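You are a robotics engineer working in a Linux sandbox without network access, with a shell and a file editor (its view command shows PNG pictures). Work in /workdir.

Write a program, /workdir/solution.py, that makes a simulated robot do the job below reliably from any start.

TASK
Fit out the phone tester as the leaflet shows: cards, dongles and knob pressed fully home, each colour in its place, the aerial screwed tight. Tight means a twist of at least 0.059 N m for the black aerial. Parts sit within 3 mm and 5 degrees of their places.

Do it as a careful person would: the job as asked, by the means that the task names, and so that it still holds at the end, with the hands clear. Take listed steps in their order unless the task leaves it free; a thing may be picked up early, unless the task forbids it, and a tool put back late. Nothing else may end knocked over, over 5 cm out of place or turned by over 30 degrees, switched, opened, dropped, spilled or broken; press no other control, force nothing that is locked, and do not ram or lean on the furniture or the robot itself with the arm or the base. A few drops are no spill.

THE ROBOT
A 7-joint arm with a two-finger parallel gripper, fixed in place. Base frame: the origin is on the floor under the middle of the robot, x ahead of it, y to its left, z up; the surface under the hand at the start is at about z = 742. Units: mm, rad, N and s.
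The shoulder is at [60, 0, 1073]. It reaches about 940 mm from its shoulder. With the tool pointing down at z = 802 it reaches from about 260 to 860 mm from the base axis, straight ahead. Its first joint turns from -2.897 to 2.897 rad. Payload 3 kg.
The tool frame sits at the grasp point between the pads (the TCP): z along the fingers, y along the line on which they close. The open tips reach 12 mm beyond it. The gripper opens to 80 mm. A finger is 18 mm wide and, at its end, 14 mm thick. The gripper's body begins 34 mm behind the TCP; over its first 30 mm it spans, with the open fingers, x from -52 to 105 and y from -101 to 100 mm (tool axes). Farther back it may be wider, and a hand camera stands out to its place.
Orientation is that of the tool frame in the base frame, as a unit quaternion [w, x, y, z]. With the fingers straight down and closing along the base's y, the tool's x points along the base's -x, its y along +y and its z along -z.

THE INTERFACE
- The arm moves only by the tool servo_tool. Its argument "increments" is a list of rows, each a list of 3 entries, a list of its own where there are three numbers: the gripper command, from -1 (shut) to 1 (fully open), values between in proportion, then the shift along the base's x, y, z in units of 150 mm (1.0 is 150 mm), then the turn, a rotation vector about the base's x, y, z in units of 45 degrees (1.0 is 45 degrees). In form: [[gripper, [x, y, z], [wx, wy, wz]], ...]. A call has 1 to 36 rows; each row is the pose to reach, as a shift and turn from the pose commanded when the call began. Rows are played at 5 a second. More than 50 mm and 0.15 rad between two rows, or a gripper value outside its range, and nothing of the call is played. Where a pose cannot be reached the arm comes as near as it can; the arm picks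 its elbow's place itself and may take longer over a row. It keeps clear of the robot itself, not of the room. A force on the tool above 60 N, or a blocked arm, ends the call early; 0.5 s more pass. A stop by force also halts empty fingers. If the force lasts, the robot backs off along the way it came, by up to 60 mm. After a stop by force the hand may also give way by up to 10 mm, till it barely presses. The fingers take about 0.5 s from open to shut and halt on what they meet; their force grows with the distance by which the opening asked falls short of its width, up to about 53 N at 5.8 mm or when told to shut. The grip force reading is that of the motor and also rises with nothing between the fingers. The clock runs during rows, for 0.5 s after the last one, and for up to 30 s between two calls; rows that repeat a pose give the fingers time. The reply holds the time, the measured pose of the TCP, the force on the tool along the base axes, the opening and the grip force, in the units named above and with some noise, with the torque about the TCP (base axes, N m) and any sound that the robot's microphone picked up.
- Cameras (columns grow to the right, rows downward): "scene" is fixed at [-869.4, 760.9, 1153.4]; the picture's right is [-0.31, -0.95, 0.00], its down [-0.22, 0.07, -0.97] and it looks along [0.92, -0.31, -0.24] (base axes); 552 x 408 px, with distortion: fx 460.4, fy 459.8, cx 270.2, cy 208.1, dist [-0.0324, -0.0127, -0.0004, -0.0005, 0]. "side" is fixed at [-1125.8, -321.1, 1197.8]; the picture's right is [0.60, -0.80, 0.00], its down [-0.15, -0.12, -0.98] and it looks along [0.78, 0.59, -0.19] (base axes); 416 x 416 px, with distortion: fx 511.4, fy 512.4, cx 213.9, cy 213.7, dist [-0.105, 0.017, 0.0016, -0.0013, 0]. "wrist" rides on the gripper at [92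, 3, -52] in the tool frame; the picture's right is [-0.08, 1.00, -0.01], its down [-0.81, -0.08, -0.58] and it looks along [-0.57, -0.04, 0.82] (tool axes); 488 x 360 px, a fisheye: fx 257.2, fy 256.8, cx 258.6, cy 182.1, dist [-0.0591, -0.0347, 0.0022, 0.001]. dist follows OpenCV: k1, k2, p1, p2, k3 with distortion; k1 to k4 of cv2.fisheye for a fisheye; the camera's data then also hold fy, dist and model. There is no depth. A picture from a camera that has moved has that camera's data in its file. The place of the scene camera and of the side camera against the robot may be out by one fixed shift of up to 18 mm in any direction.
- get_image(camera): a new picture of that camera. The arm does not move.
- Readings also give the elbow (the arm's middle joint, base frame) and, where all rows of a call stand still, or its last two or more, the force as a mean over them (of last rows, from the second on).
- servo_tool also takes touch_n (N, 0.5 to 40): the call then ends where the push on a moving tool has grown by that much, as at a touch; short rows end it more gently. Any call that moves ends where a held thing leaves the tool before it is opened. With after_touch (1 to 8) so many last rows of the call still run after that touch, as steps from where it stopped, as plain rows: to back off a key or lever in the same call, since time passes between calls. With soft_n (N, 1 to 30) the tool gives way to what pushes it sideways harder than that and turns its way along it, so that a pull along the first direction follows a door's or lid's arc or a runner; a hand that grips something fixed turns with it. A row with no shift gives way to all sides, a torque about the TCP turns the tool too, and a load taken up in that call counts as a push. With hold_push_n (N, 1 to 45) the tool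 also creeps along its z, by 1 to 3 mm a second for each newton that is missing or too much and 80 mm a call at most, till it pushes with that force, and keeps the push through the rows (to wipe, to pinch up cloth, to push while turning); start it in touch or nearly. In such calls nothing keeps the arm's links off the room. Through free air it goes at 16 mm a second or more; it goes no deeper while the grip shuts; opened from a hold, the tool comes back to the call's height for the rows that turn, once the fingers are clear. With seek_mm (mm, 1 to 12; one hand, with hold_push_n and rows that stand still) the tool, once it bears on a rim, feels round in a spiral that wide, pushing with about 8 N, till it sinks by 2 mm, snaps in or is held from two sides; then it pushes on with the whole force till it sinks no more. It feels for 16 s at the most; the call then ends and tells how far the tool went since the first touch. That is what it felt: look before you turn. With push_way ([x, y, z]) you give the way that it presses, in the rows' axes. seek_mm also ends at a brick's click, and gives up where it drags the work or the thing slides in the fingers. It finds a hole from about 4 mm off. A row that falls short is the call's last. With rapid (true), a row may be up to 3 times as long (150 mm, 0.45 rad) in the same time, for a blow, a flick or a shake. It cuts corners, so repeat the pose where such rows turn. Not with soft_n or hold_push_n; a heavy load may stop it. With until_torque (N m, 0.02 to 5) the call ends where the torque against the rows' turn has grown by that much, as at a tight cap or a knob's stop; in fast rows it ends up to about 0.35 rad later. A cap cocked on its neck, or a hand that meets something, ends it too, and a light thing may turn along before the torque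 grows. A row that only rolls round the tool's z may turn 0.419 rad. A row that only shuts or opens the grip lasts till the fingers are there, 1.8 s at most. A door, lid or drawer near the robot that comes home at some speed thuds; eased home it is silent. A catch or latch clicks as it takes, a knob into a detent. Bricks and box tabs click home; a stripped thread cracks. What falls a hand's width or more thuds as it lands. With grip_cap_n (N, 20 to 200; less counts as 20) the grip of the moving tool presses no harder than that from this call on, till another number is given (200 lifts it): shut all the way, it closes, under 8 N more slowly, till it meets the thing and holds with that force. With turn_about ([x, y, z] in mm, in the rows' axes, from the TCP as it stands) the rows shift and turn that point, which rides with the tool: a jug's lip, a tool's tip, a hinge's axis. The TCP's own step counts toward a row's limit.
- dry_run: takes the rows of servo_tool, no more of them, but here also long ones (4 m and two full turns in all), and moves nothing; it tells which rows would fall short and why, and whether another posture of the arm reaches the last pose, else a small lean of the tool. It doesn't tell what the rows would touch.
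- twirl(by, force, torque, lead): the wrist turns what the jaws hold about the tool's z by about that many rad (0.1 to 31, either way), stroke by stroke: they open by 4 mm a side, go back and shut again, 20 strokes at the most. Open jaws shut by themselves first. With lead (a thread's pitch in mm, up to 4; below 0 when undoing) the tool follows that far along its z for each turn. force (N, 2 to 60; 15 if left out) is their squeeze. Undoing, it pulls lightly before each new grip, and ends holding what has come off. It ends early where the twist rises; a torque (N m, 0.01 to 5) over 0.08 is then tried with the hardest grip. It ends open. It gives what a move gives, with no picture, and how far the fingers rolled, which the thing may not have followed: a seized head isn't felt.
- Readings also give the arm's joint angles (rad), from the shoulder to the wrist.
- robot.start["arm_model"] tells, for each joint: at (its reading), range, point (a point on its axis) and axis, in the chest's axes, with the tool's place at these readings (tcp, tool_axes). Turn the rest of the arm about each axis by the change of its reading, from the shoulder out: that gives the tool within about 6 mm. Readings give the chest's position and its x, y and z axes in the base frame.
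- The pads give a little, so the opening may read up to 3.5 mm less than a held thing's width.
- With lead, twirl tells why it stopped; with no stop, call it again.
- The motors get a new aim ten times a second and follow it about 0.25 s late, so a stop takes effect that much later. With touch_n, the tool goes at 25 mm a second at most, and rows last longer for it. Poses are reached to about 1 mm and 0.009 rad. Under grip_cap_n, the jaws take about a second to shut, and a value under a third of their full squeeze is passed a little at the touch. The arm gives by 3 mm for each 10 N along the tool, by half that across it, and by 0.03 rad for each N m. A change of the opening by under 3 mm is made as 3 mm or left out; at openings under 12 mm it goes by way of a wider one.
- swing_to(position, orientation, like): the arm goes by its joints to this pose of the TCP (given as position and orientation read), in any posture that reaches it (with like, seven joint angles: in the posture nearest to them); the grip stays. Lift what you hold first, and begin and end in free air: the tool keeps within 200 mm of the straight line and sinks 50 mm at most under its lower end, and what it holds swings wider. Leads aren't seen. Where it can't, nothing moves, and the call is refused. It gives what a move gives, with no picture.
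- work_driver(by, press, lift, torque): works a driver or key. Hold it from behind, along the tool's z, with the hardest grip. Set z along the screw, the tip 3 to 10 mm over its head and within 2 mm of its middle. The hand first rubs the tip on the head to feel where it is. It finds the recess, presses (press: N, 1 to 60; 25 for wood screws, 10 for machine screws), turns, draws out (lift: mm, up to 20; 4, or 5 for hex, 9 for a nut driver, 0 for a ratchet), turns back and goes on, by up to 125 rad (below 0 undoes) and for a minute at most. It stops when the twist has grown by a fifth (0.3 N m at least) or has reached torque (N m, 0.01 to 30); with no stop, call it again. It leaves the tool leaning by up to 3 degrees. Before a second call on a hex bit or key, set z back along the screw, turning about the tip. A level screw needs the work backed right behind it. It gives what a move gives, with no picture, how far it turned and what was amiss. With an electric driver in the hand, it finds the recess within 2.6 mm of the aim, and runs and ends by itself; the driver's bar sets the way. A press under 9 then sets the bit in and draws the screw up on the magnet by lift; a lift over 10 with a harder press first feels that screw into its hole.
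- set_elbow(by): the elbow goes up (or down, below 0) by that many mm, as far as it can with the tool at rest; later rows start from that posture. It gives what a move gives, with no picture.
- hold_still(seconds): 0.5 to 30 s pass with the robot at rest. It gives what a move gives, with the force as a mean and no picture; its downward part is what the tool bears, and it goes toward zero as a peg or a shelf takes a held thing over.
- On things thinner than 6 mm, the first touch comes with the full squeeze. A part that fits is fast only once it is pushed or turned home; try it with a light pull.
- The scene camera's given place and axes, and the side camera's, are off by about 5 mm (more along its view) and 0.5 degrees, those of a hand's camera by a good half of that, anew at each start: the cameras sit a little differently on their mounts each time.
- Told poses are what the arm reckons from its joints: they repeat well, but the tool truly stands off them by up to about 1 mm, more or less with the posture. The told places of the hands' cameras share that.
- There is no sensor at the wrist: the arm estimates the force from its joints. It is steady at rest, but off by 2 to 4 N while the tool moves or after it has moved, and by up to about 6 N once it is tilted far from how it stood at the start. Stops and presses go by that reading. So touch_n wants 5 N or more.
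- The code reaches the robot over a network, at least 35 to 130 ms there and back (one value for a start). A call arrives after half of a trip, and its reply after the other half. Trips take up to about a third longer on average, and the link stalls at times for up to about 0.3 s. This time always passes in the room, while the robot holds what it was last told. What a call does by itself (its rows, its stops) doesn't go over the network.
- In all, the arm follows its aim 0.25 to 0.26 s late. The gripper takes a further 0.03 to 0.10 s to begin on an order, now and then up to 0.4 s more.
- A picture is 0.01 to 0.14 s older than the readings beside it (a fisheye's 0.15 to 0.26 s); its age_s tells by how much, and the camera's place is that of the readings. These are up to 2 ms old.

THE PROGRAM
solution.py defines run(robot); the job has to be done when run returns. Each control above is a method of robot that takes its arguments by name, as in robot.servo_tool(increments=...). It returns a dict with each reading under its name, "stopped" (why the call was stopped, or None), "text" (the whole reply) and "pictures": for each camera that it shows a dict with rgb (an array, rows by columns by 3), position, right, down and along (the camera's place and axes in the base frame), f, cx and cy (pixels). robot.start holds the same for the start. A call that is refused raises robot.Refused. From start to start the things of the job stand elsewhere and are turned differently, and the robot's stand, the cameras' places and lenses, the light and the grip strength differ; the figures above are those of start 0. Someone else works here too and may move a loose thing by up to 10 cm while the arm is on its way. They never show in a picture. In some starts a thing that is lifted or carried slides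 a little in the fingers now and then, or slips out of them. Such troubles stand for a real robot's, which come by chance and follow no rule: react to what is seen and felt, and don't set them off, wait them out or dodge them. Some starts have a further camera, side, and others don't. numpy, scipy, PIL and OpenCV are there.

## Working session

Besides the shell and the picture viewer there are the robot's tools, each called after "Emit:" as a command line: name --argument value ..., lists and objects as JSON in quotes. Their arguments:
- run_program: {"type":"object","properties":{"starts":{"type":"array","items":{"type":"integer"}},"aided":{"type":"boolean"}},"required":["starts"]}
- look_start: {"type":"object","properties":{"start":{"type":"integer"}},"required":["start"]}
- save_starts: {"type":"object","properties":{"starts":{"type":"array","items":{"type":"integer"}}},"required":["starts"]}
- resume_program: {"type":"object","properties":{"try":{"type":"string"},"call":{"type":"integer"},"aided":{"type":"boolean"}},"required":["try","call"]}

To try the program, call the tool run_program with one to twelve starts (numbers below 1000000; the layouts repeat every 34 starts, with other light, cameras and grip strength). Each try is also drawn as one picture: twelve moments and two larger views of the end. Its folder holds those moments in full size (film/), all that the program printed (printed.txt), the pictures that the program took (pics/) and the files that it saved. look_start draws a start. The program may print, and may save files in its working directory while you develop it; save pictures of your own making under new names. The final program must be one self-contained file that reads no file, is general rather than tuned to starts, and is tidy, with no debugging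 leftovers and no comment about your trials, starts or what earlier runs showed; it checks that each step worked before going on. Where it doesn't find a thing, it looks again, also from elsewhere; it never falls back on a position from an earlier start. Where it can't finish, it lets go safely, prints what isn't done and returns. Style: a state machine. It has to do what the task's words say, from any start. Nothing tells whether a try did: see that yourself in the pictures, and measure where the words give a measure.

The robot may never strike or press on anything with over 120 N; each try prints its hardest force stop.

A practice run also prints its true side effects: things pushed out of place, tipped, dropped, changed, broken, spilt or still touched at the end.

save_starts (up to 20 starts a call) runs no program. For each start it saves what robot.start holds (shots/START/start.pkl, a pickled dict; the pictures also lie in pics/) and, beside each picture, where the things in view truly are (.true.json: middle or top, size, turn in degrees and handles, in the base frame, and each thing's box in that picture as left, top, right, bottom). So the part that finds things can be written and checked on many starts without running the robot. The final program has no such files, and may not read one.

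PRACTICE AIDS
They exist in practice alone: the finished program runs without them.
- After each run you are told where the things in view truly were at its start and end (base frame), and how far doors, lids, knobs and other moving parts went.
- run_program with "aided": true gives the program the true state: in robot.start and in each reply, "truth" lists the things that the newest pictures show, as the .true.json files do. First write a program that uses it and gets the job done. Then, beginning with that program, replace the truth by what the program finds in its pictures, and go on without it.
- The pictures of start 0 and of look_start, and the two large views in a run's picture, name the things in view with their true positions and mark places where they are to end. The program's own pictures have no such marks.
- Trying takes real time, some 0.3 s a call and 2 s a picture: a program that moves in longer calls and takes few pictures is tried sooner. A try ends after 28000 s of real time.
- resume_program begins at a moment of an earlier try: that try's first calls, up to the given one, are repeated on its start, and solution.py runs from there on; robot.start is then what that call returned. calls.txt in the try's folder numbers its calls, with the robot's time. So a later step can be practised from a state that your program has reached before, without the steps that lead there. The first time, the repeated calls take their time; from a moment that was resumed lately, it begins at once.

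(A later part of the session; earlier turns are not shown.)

```bash
cd /workdir; wc -l src/*.py dev/*.py | tail -70
```

```text
    28 src/00_head.py
   249 src/10_geometry.py
   150 src/20_models.py
   272 src/30_vision.py
   270 src/40_finders.py
   173 src/50_arm.py
   279 src/60_plan.py
   364 src/70_job.py
    41 dev/base.py
    29 dev/cam.py
    34 dev/cases.py
    45 dev/dims.py
     8 dev/ed.py
    69 dev/exp.py
    18 dev/exp2.py
    21 dev/exp3.py
    23 dev/fb.py
    77 dev/fit0.py
    15 dev/mkexp.py
    12 dev/sheet.py
    51 dev/sim.py
  1785 dev/sol.py
    26 dev/story.py
     6 dev/t1.py
     8 dev/t10.py
    13 dev/t11.py
    13 dev/t12.py
     3 dev/t13.py
    18 dev/t14.py
    13 dev/t15.py
    15 dev/t16.py
     4 dev/t16b.py
    16 dev/t17.py
    16 dev/t18.py
    20 dev/t19.py
     5 dev/t2.py
     6 dev/t20.py
    14 dev/t21.py
    10 dev/t22.py
     9 dev/t23.py
    11 dev/t24.py
    23 dev/t25.py
    11 dev/t26.py
    10 dev/t27.py
    14 dev/t28.py
     3 dev/t29.py
     9 dev/t3.py
     9 dev/t30.py
    13 dev/t31.py
    21 dev/t4.py
     6 dev/t5.py
    14 dev/t6.py
    13 dev/t7.py
     9 dev/t8.py
     9 dev/t9.py
    77 dev/tail.py
    50 dev/util.py
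  4530 total
```

```bash
cd /workdir; cat src/00_head.py src/10_geometry.py src/20_models.py
```

```text
"""Fits out the phone tester as its leaflet shows: cards, dongles, knob, aerial.

Everything is found with the wrist camera, by fitting the outlines of simple solids to the
pictures. A state machine (class Job, at the end) takes the parts one by one, and checks each
step by sight, force, depth or sound. Units: mm, rad, N and s.
"""
import itertools
from collections import Counter
from dataclasses import dataclass, replace
from enum import Enum, auto
from functools import lru_cache
from typing import Callable

import cv2
import numpy as np
from scipy.ndimage import gaussian_filter
from scipy.optimize import linear_sum_assignment
from scipy.spatial.transform import Rotation

UP = np.array([0.0, 0.0, 1.0])
QUARTER = np.pi / 2
DEG = np.pi / 180


class Setback(Exception):
    """A step did not work out."""


# ---------------------------------------------------------------------------------------------
# Geometry
# ---------------------------------------------------------------------------------------------

def rotation(vector):
    return cv2.Rodrigues(np.array(vector, float))[0]


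def rotation_vector(axes):
    return Rotation.from_matrix(axes).as_rotvec()


def wrap(angle):
    return (angle + np.pi) % (2 * np.pi) - np.pi


def length(vectors):
    return np.linalg.norm(vectors, axis=-1)


def unit(vectors):
    return vectors / (length(vectors)[..., None] + 1e-9)


def towards(heading):
    return np.stack([np.cos(heading), np.sin(heading), np.zeros_like(heading)], axis=-1)


def bearing(vector):
    return float(np.arctan2(vector[1], vector[0]))


def swing(start, end):
    """The rotation vector of the shortest turn from one direction to another."""
    across = np.cross(start, end)
    return unit(across) * np.arctan2(length(across), np.dot(start, end))


@dataclass(frozen=True, eq=False)
class Pose:
    """A frame. Coordinates in it are nominal ones, which its scale turns into mm."""
    origin: np.ndarray
    axes: np.ndarray
    scale: float = 1.0

    @staticmethod
    def level(origin, yaw=0.0, scale=1.0):
        return Pose(np.array(origin, float), rotation(yaw * UP), scale)

    @property
    def yaw(self):
        return bearing(self.axes[:, 0])

    @property
    def tilt(self):
        return np.arccos(np.clip(self.axes[2, 2], -1, 1))

    def world(self, points):
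        return self.origin + self.scale * np.asarray(points, float) @ self.axes.T

    def local(self, points):
        return (points - self.origin) @ self.axes / self.scale

    def child(self, offset=(0, 0, 0), yaw=0.0):
        return Pose(self.world(offset), self.axes @ rotation(yaw * UP), self.scale)

    def shifted(self, shift):
        return replace(self, origin=self.origin + shift)

    def raised(self, height):
        return self.shifted(height * UP)

    def turned(self, vector, about):
        turn = rotation(vector)
        return Pose(about + turn @ (self.origin - about), turn @ self.axes, self.scale)

    def nudged(self, step):
        """Moved by (shift, rotation vector, growth), all in its own axes."""
        return Pose(self.origin + self.axes @ step[:3], self.axes @ rotation(step[3:6]),
                    self.scale * (1 + step[6]))

    def carrying(self, inner):
        """The pose of something that is given in this frame."""
        return Pose(self.origin + self.axes @ inner.origin, self.axes @ inner.axes, inner.scale)

    def holder(self, inner):
        """The frame within which this pose is inner."""
        axes = self.axes @ inner.axes.T
        return Pose(self.origin - axes @ inner.origin, axes)

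    def within(self, outer):
        """This pose, given in another frame."""
        return Pose((self.origin - outer.origin) @ outer.axes, outer.axes.T @ self.axes, self.scale)


@dataclass(frozen=True, eq=False)
class Edges:
    """Points on edges. tone weighs the colour step from outside to inside; zero takes any."""
    points: np.ndarray
    along: np.ndarray
    outward: np.ndarray
    tone: np.ndarray

    @staticmethod
    def of(points, along, outward, tone):
        return Edges(*(np.broadcast_to(np.asarray(column, float), np.shape(points))
                       for column in (points, along, outward, tone)))

    @staticmethod
    def line(start, end, outward, tone, spacing):
        start, end = np.array(start, float), np.array(end, float)
        count = int(np.clip(length(end - start) / spacing, 2, 24))
        shares = np.arange(1, count + 1)[:, None] / (count + 1)
        return Edges.of(start + shares * (end - start), unit(end - start), outward, tone)

    @staticmethod
    def polygon(corners, height, tone, spacing):
        """A level polygon whose corners run anticlockwise."""
        corners = [np.array([x, y, height], float) for x, y in corners]
        return Edges.join(Edges.line(a, b, unit(np.cross(b - a, UP)), tone, spacing)
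                          for a, b in zip(corners, corners[1:] + corners[:1]))

    @staticmethod
    def join(several):
        columns = zip(*((e.points, e.along, e.outward, e.tone) for e in several))
        return Edges(*(np.vstack(column) for column in columns))

    def only(self, keep):
        return Edges(self.points[keep], self.along[keep], self.outward[keep], self.tone[keep])

    def placed(self, pose):
        return Edges(pose.world(self.points), self.along @ pose.axes.T, self.outward @ pose.axes.T,
                     self.tone)


ANY_TONE = (0, 0, 0)
DARKER = (-0.4, -0.4, -0.2)
BLUER = (-1.6, 0, 2.0)


def rectangle(x, y, width, depth):
    return [(x + i * width / 2, y + j * depth / 2) for i, j in ((-1, -1), (1, -1), (1, 1), (-1, 1))]


class Box:
    def __init__(self, xs, ys, zs):
        self.low, self.high = np.sort(np.array([xs, ys, zs], float), axis=1).T
        self.middle, self.half = (self.low + self.high) / 2, (self.high - self.low) / 2
        self.corners = np.array(list(itertools.product(xs, ys, zs)), float)

    @staticmethod
    def upright(width, depth, foot, top, x=0.0, y=0.0):
        return Box((x - width / 2, x + width / 2), (y - depth / 2, y + depth / 2), (foot, top))

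    def distance(self, points):
        beyond = np.abs(points - self.middle) - self.half
        return length(np.maximum(beyond, 0)) + np.minimum(beyond.max(axis=-1), 0)

    def surface(self, spacing):
        ticks = [np.linspace(a, b, int((b - a) / spacing) + 2) for a, b in zip(self.low, self.high)]
        points = np.stack(np.meshgrid(*ticks), axis=-1).reshape(-1, 3)
        return points[self.distance(points) > -1e-6]

    def entry(self, eye, rays, margin=0.0):
        """The multiple of each ray at which it meets the box; infinite if it misses."""
        rays = rays + 1e-9
        first, second = (self.low - margin - eye) / rays, (self.high + margin - eye) / rays
        enter, leave = np.minimum(first, second).max(-1), np.maximum(first, second).min(-1)
        return np.where((enter < leave) & (leave > 0), enter, np.inf)

    def hides(self, eye, points, margin):
        return self.entry(eye, points - eye, margin) < 1

    def outline(self, eye, tone=ANY_TONE, spacing=2.5):
        lines, basis = [], np.eye(3)
        for axis, i, j in itertools.product(range(3), (-1, 1), (-1, 1)):
            one, other = i * basis[axis - 1], j * basis[axis - 2]
            middle = self.middle + (one + other) * self.half
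            if ((eye - middle) @ one > 0) != ((eye - middle) @ other > 0):
                half = basis[axis] * self.half
                lines.append(Edges.line(middle - half, middle + half, one + other, tone, spacing))
        return Edges.join(lines)


class Cylinder(Box):
    """An upright cylinder, which may taper. It hides what its bounding box hides."""

    def __init__(self, radius, foot, top, top_radius=None):
        super().__init__((-radius, radius), (-radius, radius), (foot, top))
        self.ends = ((radius, foot), (top_radius or radius, top))
        self.corners = np.vstack([radius * towards(np.arange(0, 360, 30) * DEG) + height * UP
                                  for radius, height in self.ends])

    def surface(self, spacing):
        return np.linspace(*np.split(self.corners, 2), int(2 * self.half[2] / spacing) + 2).reshape(-1, 3)

    def outline(self, eye, tone=ANY_TONE, spacing=2.5):
        lines = []
        for (radius, height), face in zip(self.ends, (-1, 1)):
            ring = towards(np.arange(0, 2 * np.pi, spacing / radius))
            ring = ring[(ring @ eye > radius) != (face * (eye[2] - height) > 0)]
            lines.append(Edges.of(radius * ring + height * UP, np.cross(UP, ring),
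                                  ring + face * UP, tone))
        if length(eye[:2]) > 2 * self.half[0]:
            for side in (-1, 1):
                out = towards(bearing(eye) + side * np.arccos(self.half[0] / length(eye[:2])))
                foot, top = (radius * out + height * UP for radius, height in self.ends)
                lines.append(Edges.line(foot, top, out, tone, spacing))
        return Edges.join(lines)


@dataclass(frozen=True, eq=False)
class Body:
    """Solids at a pose."""
    pose: Pose
    solids: tuple

    def corners(self):
        return self.pose.world(np.vstack([solid.corners for solid in self.solids]))

    def surface(self, spacing=5.0):
        return self.pose.world(np.vstack([solid.surface(spacing) for solid in self.solids]))

    def distance(self, points):
        points = self.pose.local(points)
        return self.pose.scale * np.min([solid.distance(points) for solid in self.solids], axis=0)

    def entry(self, eye, rays, margin=0.0):
        eye, rays = self.pose.local(eye), rays @ self.pose.axes / self.pose.scale
        return np.min([solid.entry(eye, rays, margin) for solid in self.solids], axis=0)

    def hides(self, eye, points):
        return self.entry(eye, points - eye, 1.5) < 1


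def outline_of(solids, tone=ANY_TONE, spacing=2.5):
    """A function that gives the outline of these solids as an eye sees it."""
    def outline(eye):
        lines = []
        for solid in solids:
            edges = solid.outline(eye, tone, spacing)
            for other in solids:
                if other is not solid:
                    edges = edges.only(~other.hides(eye, edges.points, 0.2))
            lines.append(edges)
        return Edges.join(lines)
    return outline


# ---------------------------------------------------------------------------------------------
# The things of the job at their nominal size. Each frame has its origin under the thing's middle.
# ---------------------------------------------------------------------------------------------

ROUGH_BENCH_HEIGHT = 742.0

# The tester: x runs along its rows of sockets, y from the dongles' row to the cards' row.
BOARD = 26.2
BOARD_SIZE = (192.0, 122.0)
COLUMNS = (-76.0, -40.0, -4.0, 32.0)
CARD_ROW, DONGLE_ROW = 30.0, -34.0
SHAFT, STUD = (74.0, -30.0), (74.0, 36.0)
CARD_SOCKETS = tuple(Box.upright(9.2, 37.7, BOARD, BOARD + 9.4, x, CARD_ROW) for x in COLUMNS)
USB_SOCKETS = tuple(Box.upright(11.2, 18.7, BOARD, BOARD + 10.2, x, DONGLE_ROW) for x in COLUMNS)
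TESTER_CASE = (Box.upright(200, 130, 0, BOARD), Box.upright(240, 24, 0, 5))
TESTER_FITTINGS = (*CARD_SOCKETS, *USB_SOCKETS, Box.upright(8, 8, BOARD, BOARD + 16.5, *SHAFT),
                   Box.upright(8, 8, BOARD, BOARD + 15, *STUD))

# The racks: y runs along the row of seats.
SEATS = (-69.0, -23.0, 23.0, 69.0)
CARD_RACK = (Box.upright(55.7, 183.6, 0, 24.3),)
DONGLE_RACK = (Box.upright(39.7, 183.5, 0, 16.5),)

# The leaflet: x runs along its foot; its drawings are given on the leaning sheet.
LEAFLET_SLOPE = 60 * DEG
SHEET = (Box((-224, 224), (0, 325), (-2, 0)),)
PLAN_MIDDLE, PLAN_SCALE = (134.75, 73.5), 0.6
DARK_DRAWINGS = (rectangle(*PLAN_MIDDLE, 119.5, 78),
                 [(-99, 81), (-99, 69), (1, 23), (46, 66), (46, 78), (-55, 122)],
                 [(-212, 218), (-142, 188), (-112, 215), (-112, 223), (-177, 252)])


# Colours as they look beside paper of this brightness.
PAPER = 235
CARD_COLOURS = {"green": (53, 105, 70), "red": (140, 56, 58),
                "black": (52, 53, 55), "blue": (58, 84, 145)}
DONGLE_COLOURS = {"yellow": (200, 172, 60), "orange": (198, 104, 54),
                  "white": (215, 215, 210), "purple": (98, 66, 140)}
BLACK, WHITE, GOLD, STEEL = (45, 45, 46), (215, 215, 205), (175, 130, 50), (170, 172, 180)


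@dataclass(frozen=True, eq=False)
class Kind:
    """A kind of part. It stands along z, and is widest along x; a card's tab is at +x."""
    name: str
    solids: tuple
    paints: tuple        # of the solids; None is the part's own colour
    outline: Callable
    grip: float          # height of the grasp point over the foot of a part that stands,
    fallen_grips: tuple  # and of one that has fallen over
    widths: tuple        # between the jaws, when they close along y and along x
    turns: int           # in so many equal turns it fits its place
    rest: float          # height of its foot over the bench where it waits,
    mouth: float         # where it first meets its place on the tester,
    home: float          # and where it is fully home
    inset: float = 0.0   # how far beyond the TCP the grasp point lies
    rack: tuple = ()
    palette: dict = None

    @property
    def top(self):
        return self.solids[0].high[2]

    @property
    def middle(self):
        return (self.top + (len(self.solids) > 1) * self.solids[-1].high[2]) / 2 * UP

    @property
    def is_round(self):
        return self.widths[0] == self.widths[1]


def ring(radius, height, tone, count):
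    ways = towards(np.linspace(0, 2 * np.pi, count, endpoint=False))
    return Edges.of(radius * ways + height * UP, np.cross(UP, ways), ways, tone)


def knob_outline(_eye):
    """The knob's side mirrors the bench, but its top is bluer."""
    return ring(10.2, 15.7, BLUER, 30)


CARD_SOLIDS = (Box.upright(40.2, 6.9, 39.3, 48.8), Box((13.3, 20.2), (-3.7, 3.7), (38, 49.6)),
               Box.upright(39.4, 1.6, 9, 39.3), Box.upright(30, 1.6, 0, 9))
DONGLE_SOLIDS = (Box.upright(17.5, 8.2, 10.8, 48.9), Box.upright(12, 4.5, 0, 10.8))
AERIAL_SOLIDS = (Cylinder(4.6, 31, 77, 3.8), Cylinder(5.7, 9, 31), Cylinder(6.8, 0, 9))

CARD = Kind("card", CARD_SOLIDS, (None, WHITE, None, GOLD), outline_of(CARD_SOLIDS),
            grip=44.5, fallen_grips=(44, 49), widths=(7, 40), turns=1,
            rest=4.3, mouth=BOARD + 9.4, home=BOARD + 1, rack=CARD_RACK, palette=CARD_COLOURS)
DONGLE = Kind("dongle", DONGLE_SOLIDS, (None, STEEL), outline_of(DONGLE_SOLIDS),
              grip=43, fallen_grips=(36, 44), widths=(9, 18), turns=2,
              rest=6.5, mouth=BOARD + 10.2, home=BOARD + 1, rack=DONGLE_RACK,
              palette=DONGLE_COLOURS)
KNOB = Kind("knob", (Cylinder(11, 0, 16),), (STEEL,), knob_outline,
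            grip=11, fallen_grips=(11,), widths=(21.5, 21.5), turns=24,
            rest=0, mouth=BOARD + 16.5, home=BOARD + 4.5, inset=6.5)
AERIAL = Kind("aerial", AERIAL_SOLIDS, (BLACK, BLACK, GOLD), outline_of(AERIAL_SOLIDS[:2], DARKER),
              grip=68, fallen_grips=(42, 56, 68), widths=(8.5, 8.5), turns=24,
              rest=5, mouth=BOARD + 15, home=BOARD + 6)
AERIAL_STAND = (Cylinder(16, 0, 4),)
THREAD_PITCH = 0.7


def top_rim(box, tone, spacing):
    return Edges.polygon(rectangle(*box.middle[:2], *2 * box.half[:2]), box.high[2], tone, spacing)


def tester_outline(eye):
    """The blue board has little red in it, and more blue than its chips."""
    lines = [Edges.polygon(rectangle(0, 0, *BOARD_SIZE), BOARD, (-1, 0, 0), 9)]
    for x, slot, usb in zip(COLUMNS, CARD_SOCKETS, USB_SOCKETS):
        rim = top_rim(slot, (1, 0, 0), 3)
        lines += [rim.only(((eye - rim.points) * rim.outward).sum(axis=1) < 0),
                  top_rim(usb, (1, 0, 0), 3),
                  Edges.polygon(rectangle(x + 14.8, 3.8, 12.6, 12.5), BOARD, (1, 0, -1), 4)]
    edges = Edges.join(lines)
    covered = np.any([box.hides(eye, edges.points, 1) for box in CARD_SOCKETS + USB_SOCKETS], axis=0)
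    return edges.only(~covered | (edges.points[:, 2] > BOARD + 1))


def sheet_of(leaflet):
    return replace(leaflet, axes=leaflet.axes @ rotation((LEAFLET_SLOPE, 0, 0)))


def leaflet_outline(_eye):
    flat = Edges.join(Edges.polygon(corners, 0, DARKER, 6) for corners in DARK_DRAWINGS)
    return flat.placed(sheet_of(Pose.level((0, 0, 0))))


# The hand, in the tool's frame, and the forearm, along whose x the wrist lies.
FINGERTIP = 11.5


@lru_cache
def fingers(opening):
    inner = opening / 2
    steps = (((0, 14), (-6, FINGERTIP)), ((3, 20), (-14, -6)), ((3, 26), (-36, -14)))
    return tuple(Box((-9.5, 9.5), side * (inner + np.array(ys)), zs)
                 for side in (-1, 1) for ys, zs in steps)


PALM = (Box((-21, 21), (-97, 97), (-42, -35)), Box((-26, 26), (-101, 101), (-100, -41)))
HAND = (*PALM, Box((-52, 0), (-23, 23), (-90, -45)), Box((-72, 0), (-72, 72), (-130, -98)),
        Box((-55, 55), (-55, 55), (-260, -100)),
        Box((0, 70), (-14, 14), (-125, -75)), Box((70, 100), (-14, 14), (-100, -58)))
CAMERA_RADIUS = 18.0
FOREARM = (Box((-280, 55), (-130, 130), (-60, 60)),)
```

```bash
cd /workdir; cat src/30_vision.py
```

```text
# ---------------------------------------------------------------------------------------------
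# Pictures, and the fitting of outlines to them
# ---------------------------------------------------------------------------------------------

def tool_pose(reading):
    w, x, y, z = reading["orientation"]
    return Pose(np.array(reading["position"], float), Rotation.from_quat([x, y, z, w]).as_matrix())


def told_camera(picture):
    axes = np.array([picture["right"], picture["down"], picture["along"]], float).T
    return Pose(np.array(picture["position"], float), Rotation.from_matrix(axes).as_matrix())


def blurred(image, sigma):
    return cv2.GaussianBlur(image, (0, 0), sigma)


def sample(image, pixels):
    """The image's values at these (column, row) places, which form a table."""
    return cv2.remap(image, np.ascontiguousarray(pixels, np.float32), None, cv2.INTER_LINEAR)


class Mount:
    """How far the wrist camera sits off its told place, as a step for Pose.nudged."""

    def __init__(self):
        self.error = np.zeros(7)


class View:
    """A picture of the wrist camera, with the hand as it stood."""

    def __init__(self, picture, tool, opening, mount):
        self.rgb = np.asarray(picture["rgb"], np.float32)
        self.told, self.tool, self.mount = told_camera(picture), tool, mount
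        self.focal = np.array([picture["f"], picture.get("fy", picture["f"])])
        self.centre = np.array([picture["cx"], picture["cy"]])
        self.lens = np.append(np.asarray(picture["dist"], float)[3::-1], 1.0)
        self.hand = Body(tool, fingers(round(opening)) + PALM)
        lit = cv2.findNonZero((blurred(self.rgb.max(axis=2), 1.5) > 30).astype(np.uint8))
        field = np.zeros(self.rgb.shape[:2], np.float32)
        if lit is not None:
            cv2.fillConvexPoly(field, cv2.convexHull(lit), 1.0)
        self.field = cv2.erode(field, np.ones((9, 9)), borderValue=0)

    @property
    def camera(self):
        return self.told.nudged(self.mount.error)

    @property
    def eye(self):
        return self.camera.origin

    def project(self, points):
        points = self.camera.local(points)
        angle = np.arctan2(length(points[..., :2]), points[..., 2])
        radius = angle * np.polyval(self.lens, np.minimum(angle, 1.2) ** 2)
        return self.centre + self.focal * unit(points[..., :2]) * radius[..., None]

    def rays(self):
        """The direction in which each pixel looks."""
        offsets = (np.dstack(np.indices(self.field.shape)[::-1]) - self.centre) / self.focal
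        angles = np.linspace(0, 1.2, 200)
        angle = np.interp(length(offsets), angles * np.polyval(self.lens, angles ** 2), angles)
        return np.dstack([unit(offsets) * np.sin(angle)[..., None], np.cos(angle)]) @ self.camera.axes.T

    def sees(self, points, screens=()):
        pixels = self.project(points)
        seen = sample(self.field, pixels if pixels.ndim == 3 else pixels[None]) > 0.5
        seen = seen.reshape(points.shape[:-1])
        for body in (self.hand, *screens):
            seen[seen] = ~body.hides(self.eye, points[seen])
        return seen

    def colours(self, points):
        """The colours at a list or a table of points."""
        pixels = self.project(points)
        return sample(self.rgb, pixels if pixels.ndim == 3 else pixels[None]).reshape(points.shape)


def edge_strength(step, tone):
    """How well colour steps from outside to inside agree with the tones that are expected."""
    return np.where(tone.any(axis=-1), (step * tone).sum(axis=-1), length(step) / 1.5)


class Trace:
    """The visible part of an outline in one view, and the picture's edges next to it."""
    FAINT = 6.0

    def __init__(self, view, pose, outline, screens=()):
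        edges = outline(pose.local(view.eye))
        self.view, self.edges = view, edges.only(view.sees(pose.world(edges.points), screens))
        self.pixels = self.project(pose)
        along = unit(self.project(pose, 0.2 * self.edges.along) - self.pixels)
        outward = self.project(pose, 0.2 * self.edges.outward) - self.pixels
        normals = along[:, ::-1] * (-1, 1)
        self.normals = normals * np.sign((normals * outward).sum(axis=1))[:, None]
        self.targets, self.found = self.pixels, np.zeros(len(self.pixels), bool)

    def project(self, pose, offset=0.0):
        return self.view.project(pose.world(self.edges.points + offset))

    def scores(self, pose, steps, blur):
        """How much edge the outline lies on after each of these steps."""
        thin = slice(None, None, len(self.pixels) // 120 + 1)
        slopes = np.array([self.project(pose.nudged(1e-3 * way)) - self.project(pose)
                           for way in np.eye(7)])[:, thin] / 1e-3
        pixels = self.project(pose)[thin] + np.tensordot(steps, slopes, 1)
        image, across = blurred(self.view.rgb, blur), (blur + 0.3) * self.normals[thin]
        step = sample(image, pixels - across) - sample(image, pixels + across)
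        strength = edge_strength(step, self.edges.tone[thin])
        return (strength / (np.abs(strength) + 25) * sample(self.view.field, pixels)).sum(axis=1)

    def snap(self, reach):
        """Finds the best edge within reach (px) of each point."""
        offsets = np.arange(-reach - 1, reach + 1.01, 0.25)
        lines = self.pixels[:, None] + offsets[:, None] * self.normals[:, None]
        along = (self.normals[:, ::-1] * (-1, 1))[:, None]
        profile = sum(sample(self.view.rgb, lines + k * along) for k in (-1, 0, 1)) / 3
        strength = edge_strength(profile[:, :-6] - profile[:, 6:], self.edges.tone[:, None])
        before, here, after = strength[:, :-2], strength[:, 1:-1], strength[:, 2:]
        offsets = offsets[4:-4]
        peaks = np.where((here >= before) & (here > after) & (here > self.FAINT), here, 0)
        best = np.arange(len(peaks)), (peaks / (1 + (2 * offsets / reach) ** 2)).argmax(axis=1)
        bend = np.minimum(before[best] - 2 * here[best] + after[best], -1e-6)
        offset = offsets[best[1]] + np.clip(0.125 * (before[best] - after[best]) / bend, -0.2, 0.2)
        self.targets, self.found = self.pixels + offset[:, None] * self.normals, peaks[best] > 0
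        return self

    def misses(self, pose):
        return ((self.project(pose) - self.targets) * self.normals).sum(axis=1)[self.found]


def doubt(x=0.0, y=0.0, z=0.0, roll=0.0, pitch=0.0, yaw=0.0, size=0.0):
    """How far a pose may be out, in its own axes; angles in degrees."""
    return np.array([x, y, z, roll * DEG, pitch * DEG, yaw * DEG, size])


def robust_step(misses, spread, tolerance):
    """The step that makes misses(step) small, given the spread that is expected of it."""
    ways = np.diag(spread)[spread > 0]
    amounts = np.zeros(len(ways))
    for _ in range(5):
        now = misses(amounts @ ways)
        slopes = np.array([misses(amounts @ ways + 0.01 * way) - now for way in ways]) / 0.01
        weighted = slopes * 2 / (1 + (now / tolerance) ** 2)
        amounts -= np.linalg.solve(weighted @ slopes.T + np.eye(len(ways)), weighted @ now + amounts)
    return amounts @ ways


@dataclass(frozen=True, eq=False)
class Fit:
    pose: Pose
    visible: int     # points of the outline,
    support: float   # and the share of them that lie on edges of the pictures
    traces: list

    def sure(self, what, least_support=0.7):
        if self.support < least_support:
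            raise Setback(f"{what} was not found")
        return self.pose


def traces_of(views, pose, outline, screens):
    traces = (Trace(view, pose, outline, screens) for view in views)
    return [trace for trace in traces if len(trace.pixels)]


def search(views, guess, outline, spread, screens=()):
    """The step from the guess at which the outline lies best, by a search that narrows."""
    traces = traces_of(views, guess, outline, screens)
    draws, best = np.random.default_rng(0), np.zeros((1, 7))
    for width, blur in ((2.2, 2.0), (0.7, 1.5), (0.3, 1.0), (0.12, 0.7)):
        tries = best[draws.integers(len(best), size=2500)] + draws.uniform(-width, width, (2500, 7))
        tries = np.vstack([best, tries]) * (spread > 0)
        score = sum(trace.scores(guess, tries * spread, blur) for trace in traces)
        best = tries[np.argsort(0.2 * length(tries) ** 2 - score)[:25]]
    return best[0] * spread


def fit(views, guess, outline, spread, screens=(), wide=False):
    """Fits an outline to the views. wide: the guess may be out by more than a few pixels."""
    pose = guess.nudged(search(views, guess, outline, spread, screens)) if wide else guess
    start = pose
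    for reach in (3.5, 2.5, 1.5):
        traces = [trace.snap(reach) for trace in traces_of(views, pose, outline, screens)]
        if traces:
            pose = start.nudged(robust_step(
                lambda step: np.concatenate([t.misses(start.nudged(step)) for t in traces]),
                spread, reach / 4))
    hits = sum((np.abs(trace.misses(pose)) < 1).sum() for trace in traces)
    visible = sum(len(trace.pixels) for trace in traces)
    return Fit(pose, visible, hits / max(visible, 15), traces)


def refit(views, guess, outline, frame, spread, screens=()):
    """A wide fit whose spread is given in another frame than the thing's own."""
    inner = guess.within(frame)
    found = fit(views, frame, lambda eye: outline(inner.local(eye)).placed(inner), spread, screens,
                wide=True)
    return replace(found, pose=found.pose.carrying(inner))


def best_fit(fits):
    return max(fits, key=lambda found: found.support)


def calibrate(traces, tester, mount):
    """Corrects the camera's mount from traces of the tester, and gives the tester's pose."""
    def misses(step):
        mount.error = step[7:]
        return np.concatenate([trace.misses(tester.nudged(step[:7])) for trace in traces])

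    spread = np.concatenate([doubt(20, 20, 20, yaw=5, size=0.1), doubt(1, 1, 1, 0.12, 0.12, 0.12)])
    step = robust_step(misses, spread, 0.7)
    mount.error = step[7:]
    return tester.nudged(step[:7])


class Chart:
    """A grid of points on a plane, on which views can be laid out true to scale."""

    def __init__(self, pose, half_width, half_depth, cell):
        xs, ys = (np.arange(-half, half + cell / 2, cell) for half in (half_width, half_depth))
        self.pose, self.cell = pose, cell
        self.points = pose.world(np.stack([*np.meshgrid(xs, ys), np.zeros((len(ys), len(xs)))], -1))

    def stencil(self, patches, yaw, size):
        """Draws (corners, value) patches about their origin; gives the drawing and its extent."""
        turn = size * rotation(yaw * UP)[:2, :2] / self.cell
        outlines = [np.array(corners) @ turn.T for corners, _ in patches]
        half = np.ceil(np.abs(np.vstack(outlines)).max(axis=0)).astype(int) + 1
        drawing, extent = np.zeros((2, *(2 * half[::-1] + 1)), np.float32)
        for corners, (_, value) in zip(outlines, patches):
            corners = [np.round(16 * (corners + half)).astype(np.int32)]
            cv2.fillPoly(drawing, corners, float(value), shift=4)
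            cv2.fillPoly(extent, corners, 1.0, shift=4)
        return drawing, extent

    def likeness(self, image, seen, patches, yaw=0.0, size=1.0):
        """The correlation of the seen image with the patches, placed at each point."""
        def summed(values, weights):
            return cv2.filter2D(values, -1, weights, borderType=cv2.BORDER_CONSTANT)

        drawing, extent = self.stencil(patches, yaw, size)
        seen = seen.astype(np.float32)
        image = image.astype(np.float32) * seen
        count = np.maximum(summed(seen, extent), 1)
        mean, drawn = summed(image, extent) / count, summed(seen, drawing) / count
        variance = np.maximum(summed(image ** 2, extent) / count - mean ** 2, 0) + 50
        drawn_variance = np.maximum(summed(seen, drawing ** 2) / count - drawn ** 2, 0) + 0.01
        match = (summed(image, drawing) / count - mean * drawn) / np.sqrt(variance * drawn_variance)
        return match * np.minimum(1.25 * count / extent.sum(), 1)

    def peak(self, scores, yaw=0.0, size=1.0):
        """The best score and the level pose that it stands for."""
        cell = np.unravel_index(scores.argmax(), scores.shape)
        return scores[cell], Pose.level(self.points[cell], self.pose.yaw + yaw, self.pose.scale * size)

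    def peaks(self, scores, count, apart):
        """The cells and poses of the best few scores that stand so far apart."""
        for _ in range(count):
            cell = np.unravel_index(scores.argmax(), scores.shape)
            scores = np.where(length(self.points - self.points[cell]) < apart, -np.inf, scores)
            yield cell, replace(self.pose, origin=self.points[cell])


def best_of(scored):
    return max(scored, key=lambda entry: entry[0])
```

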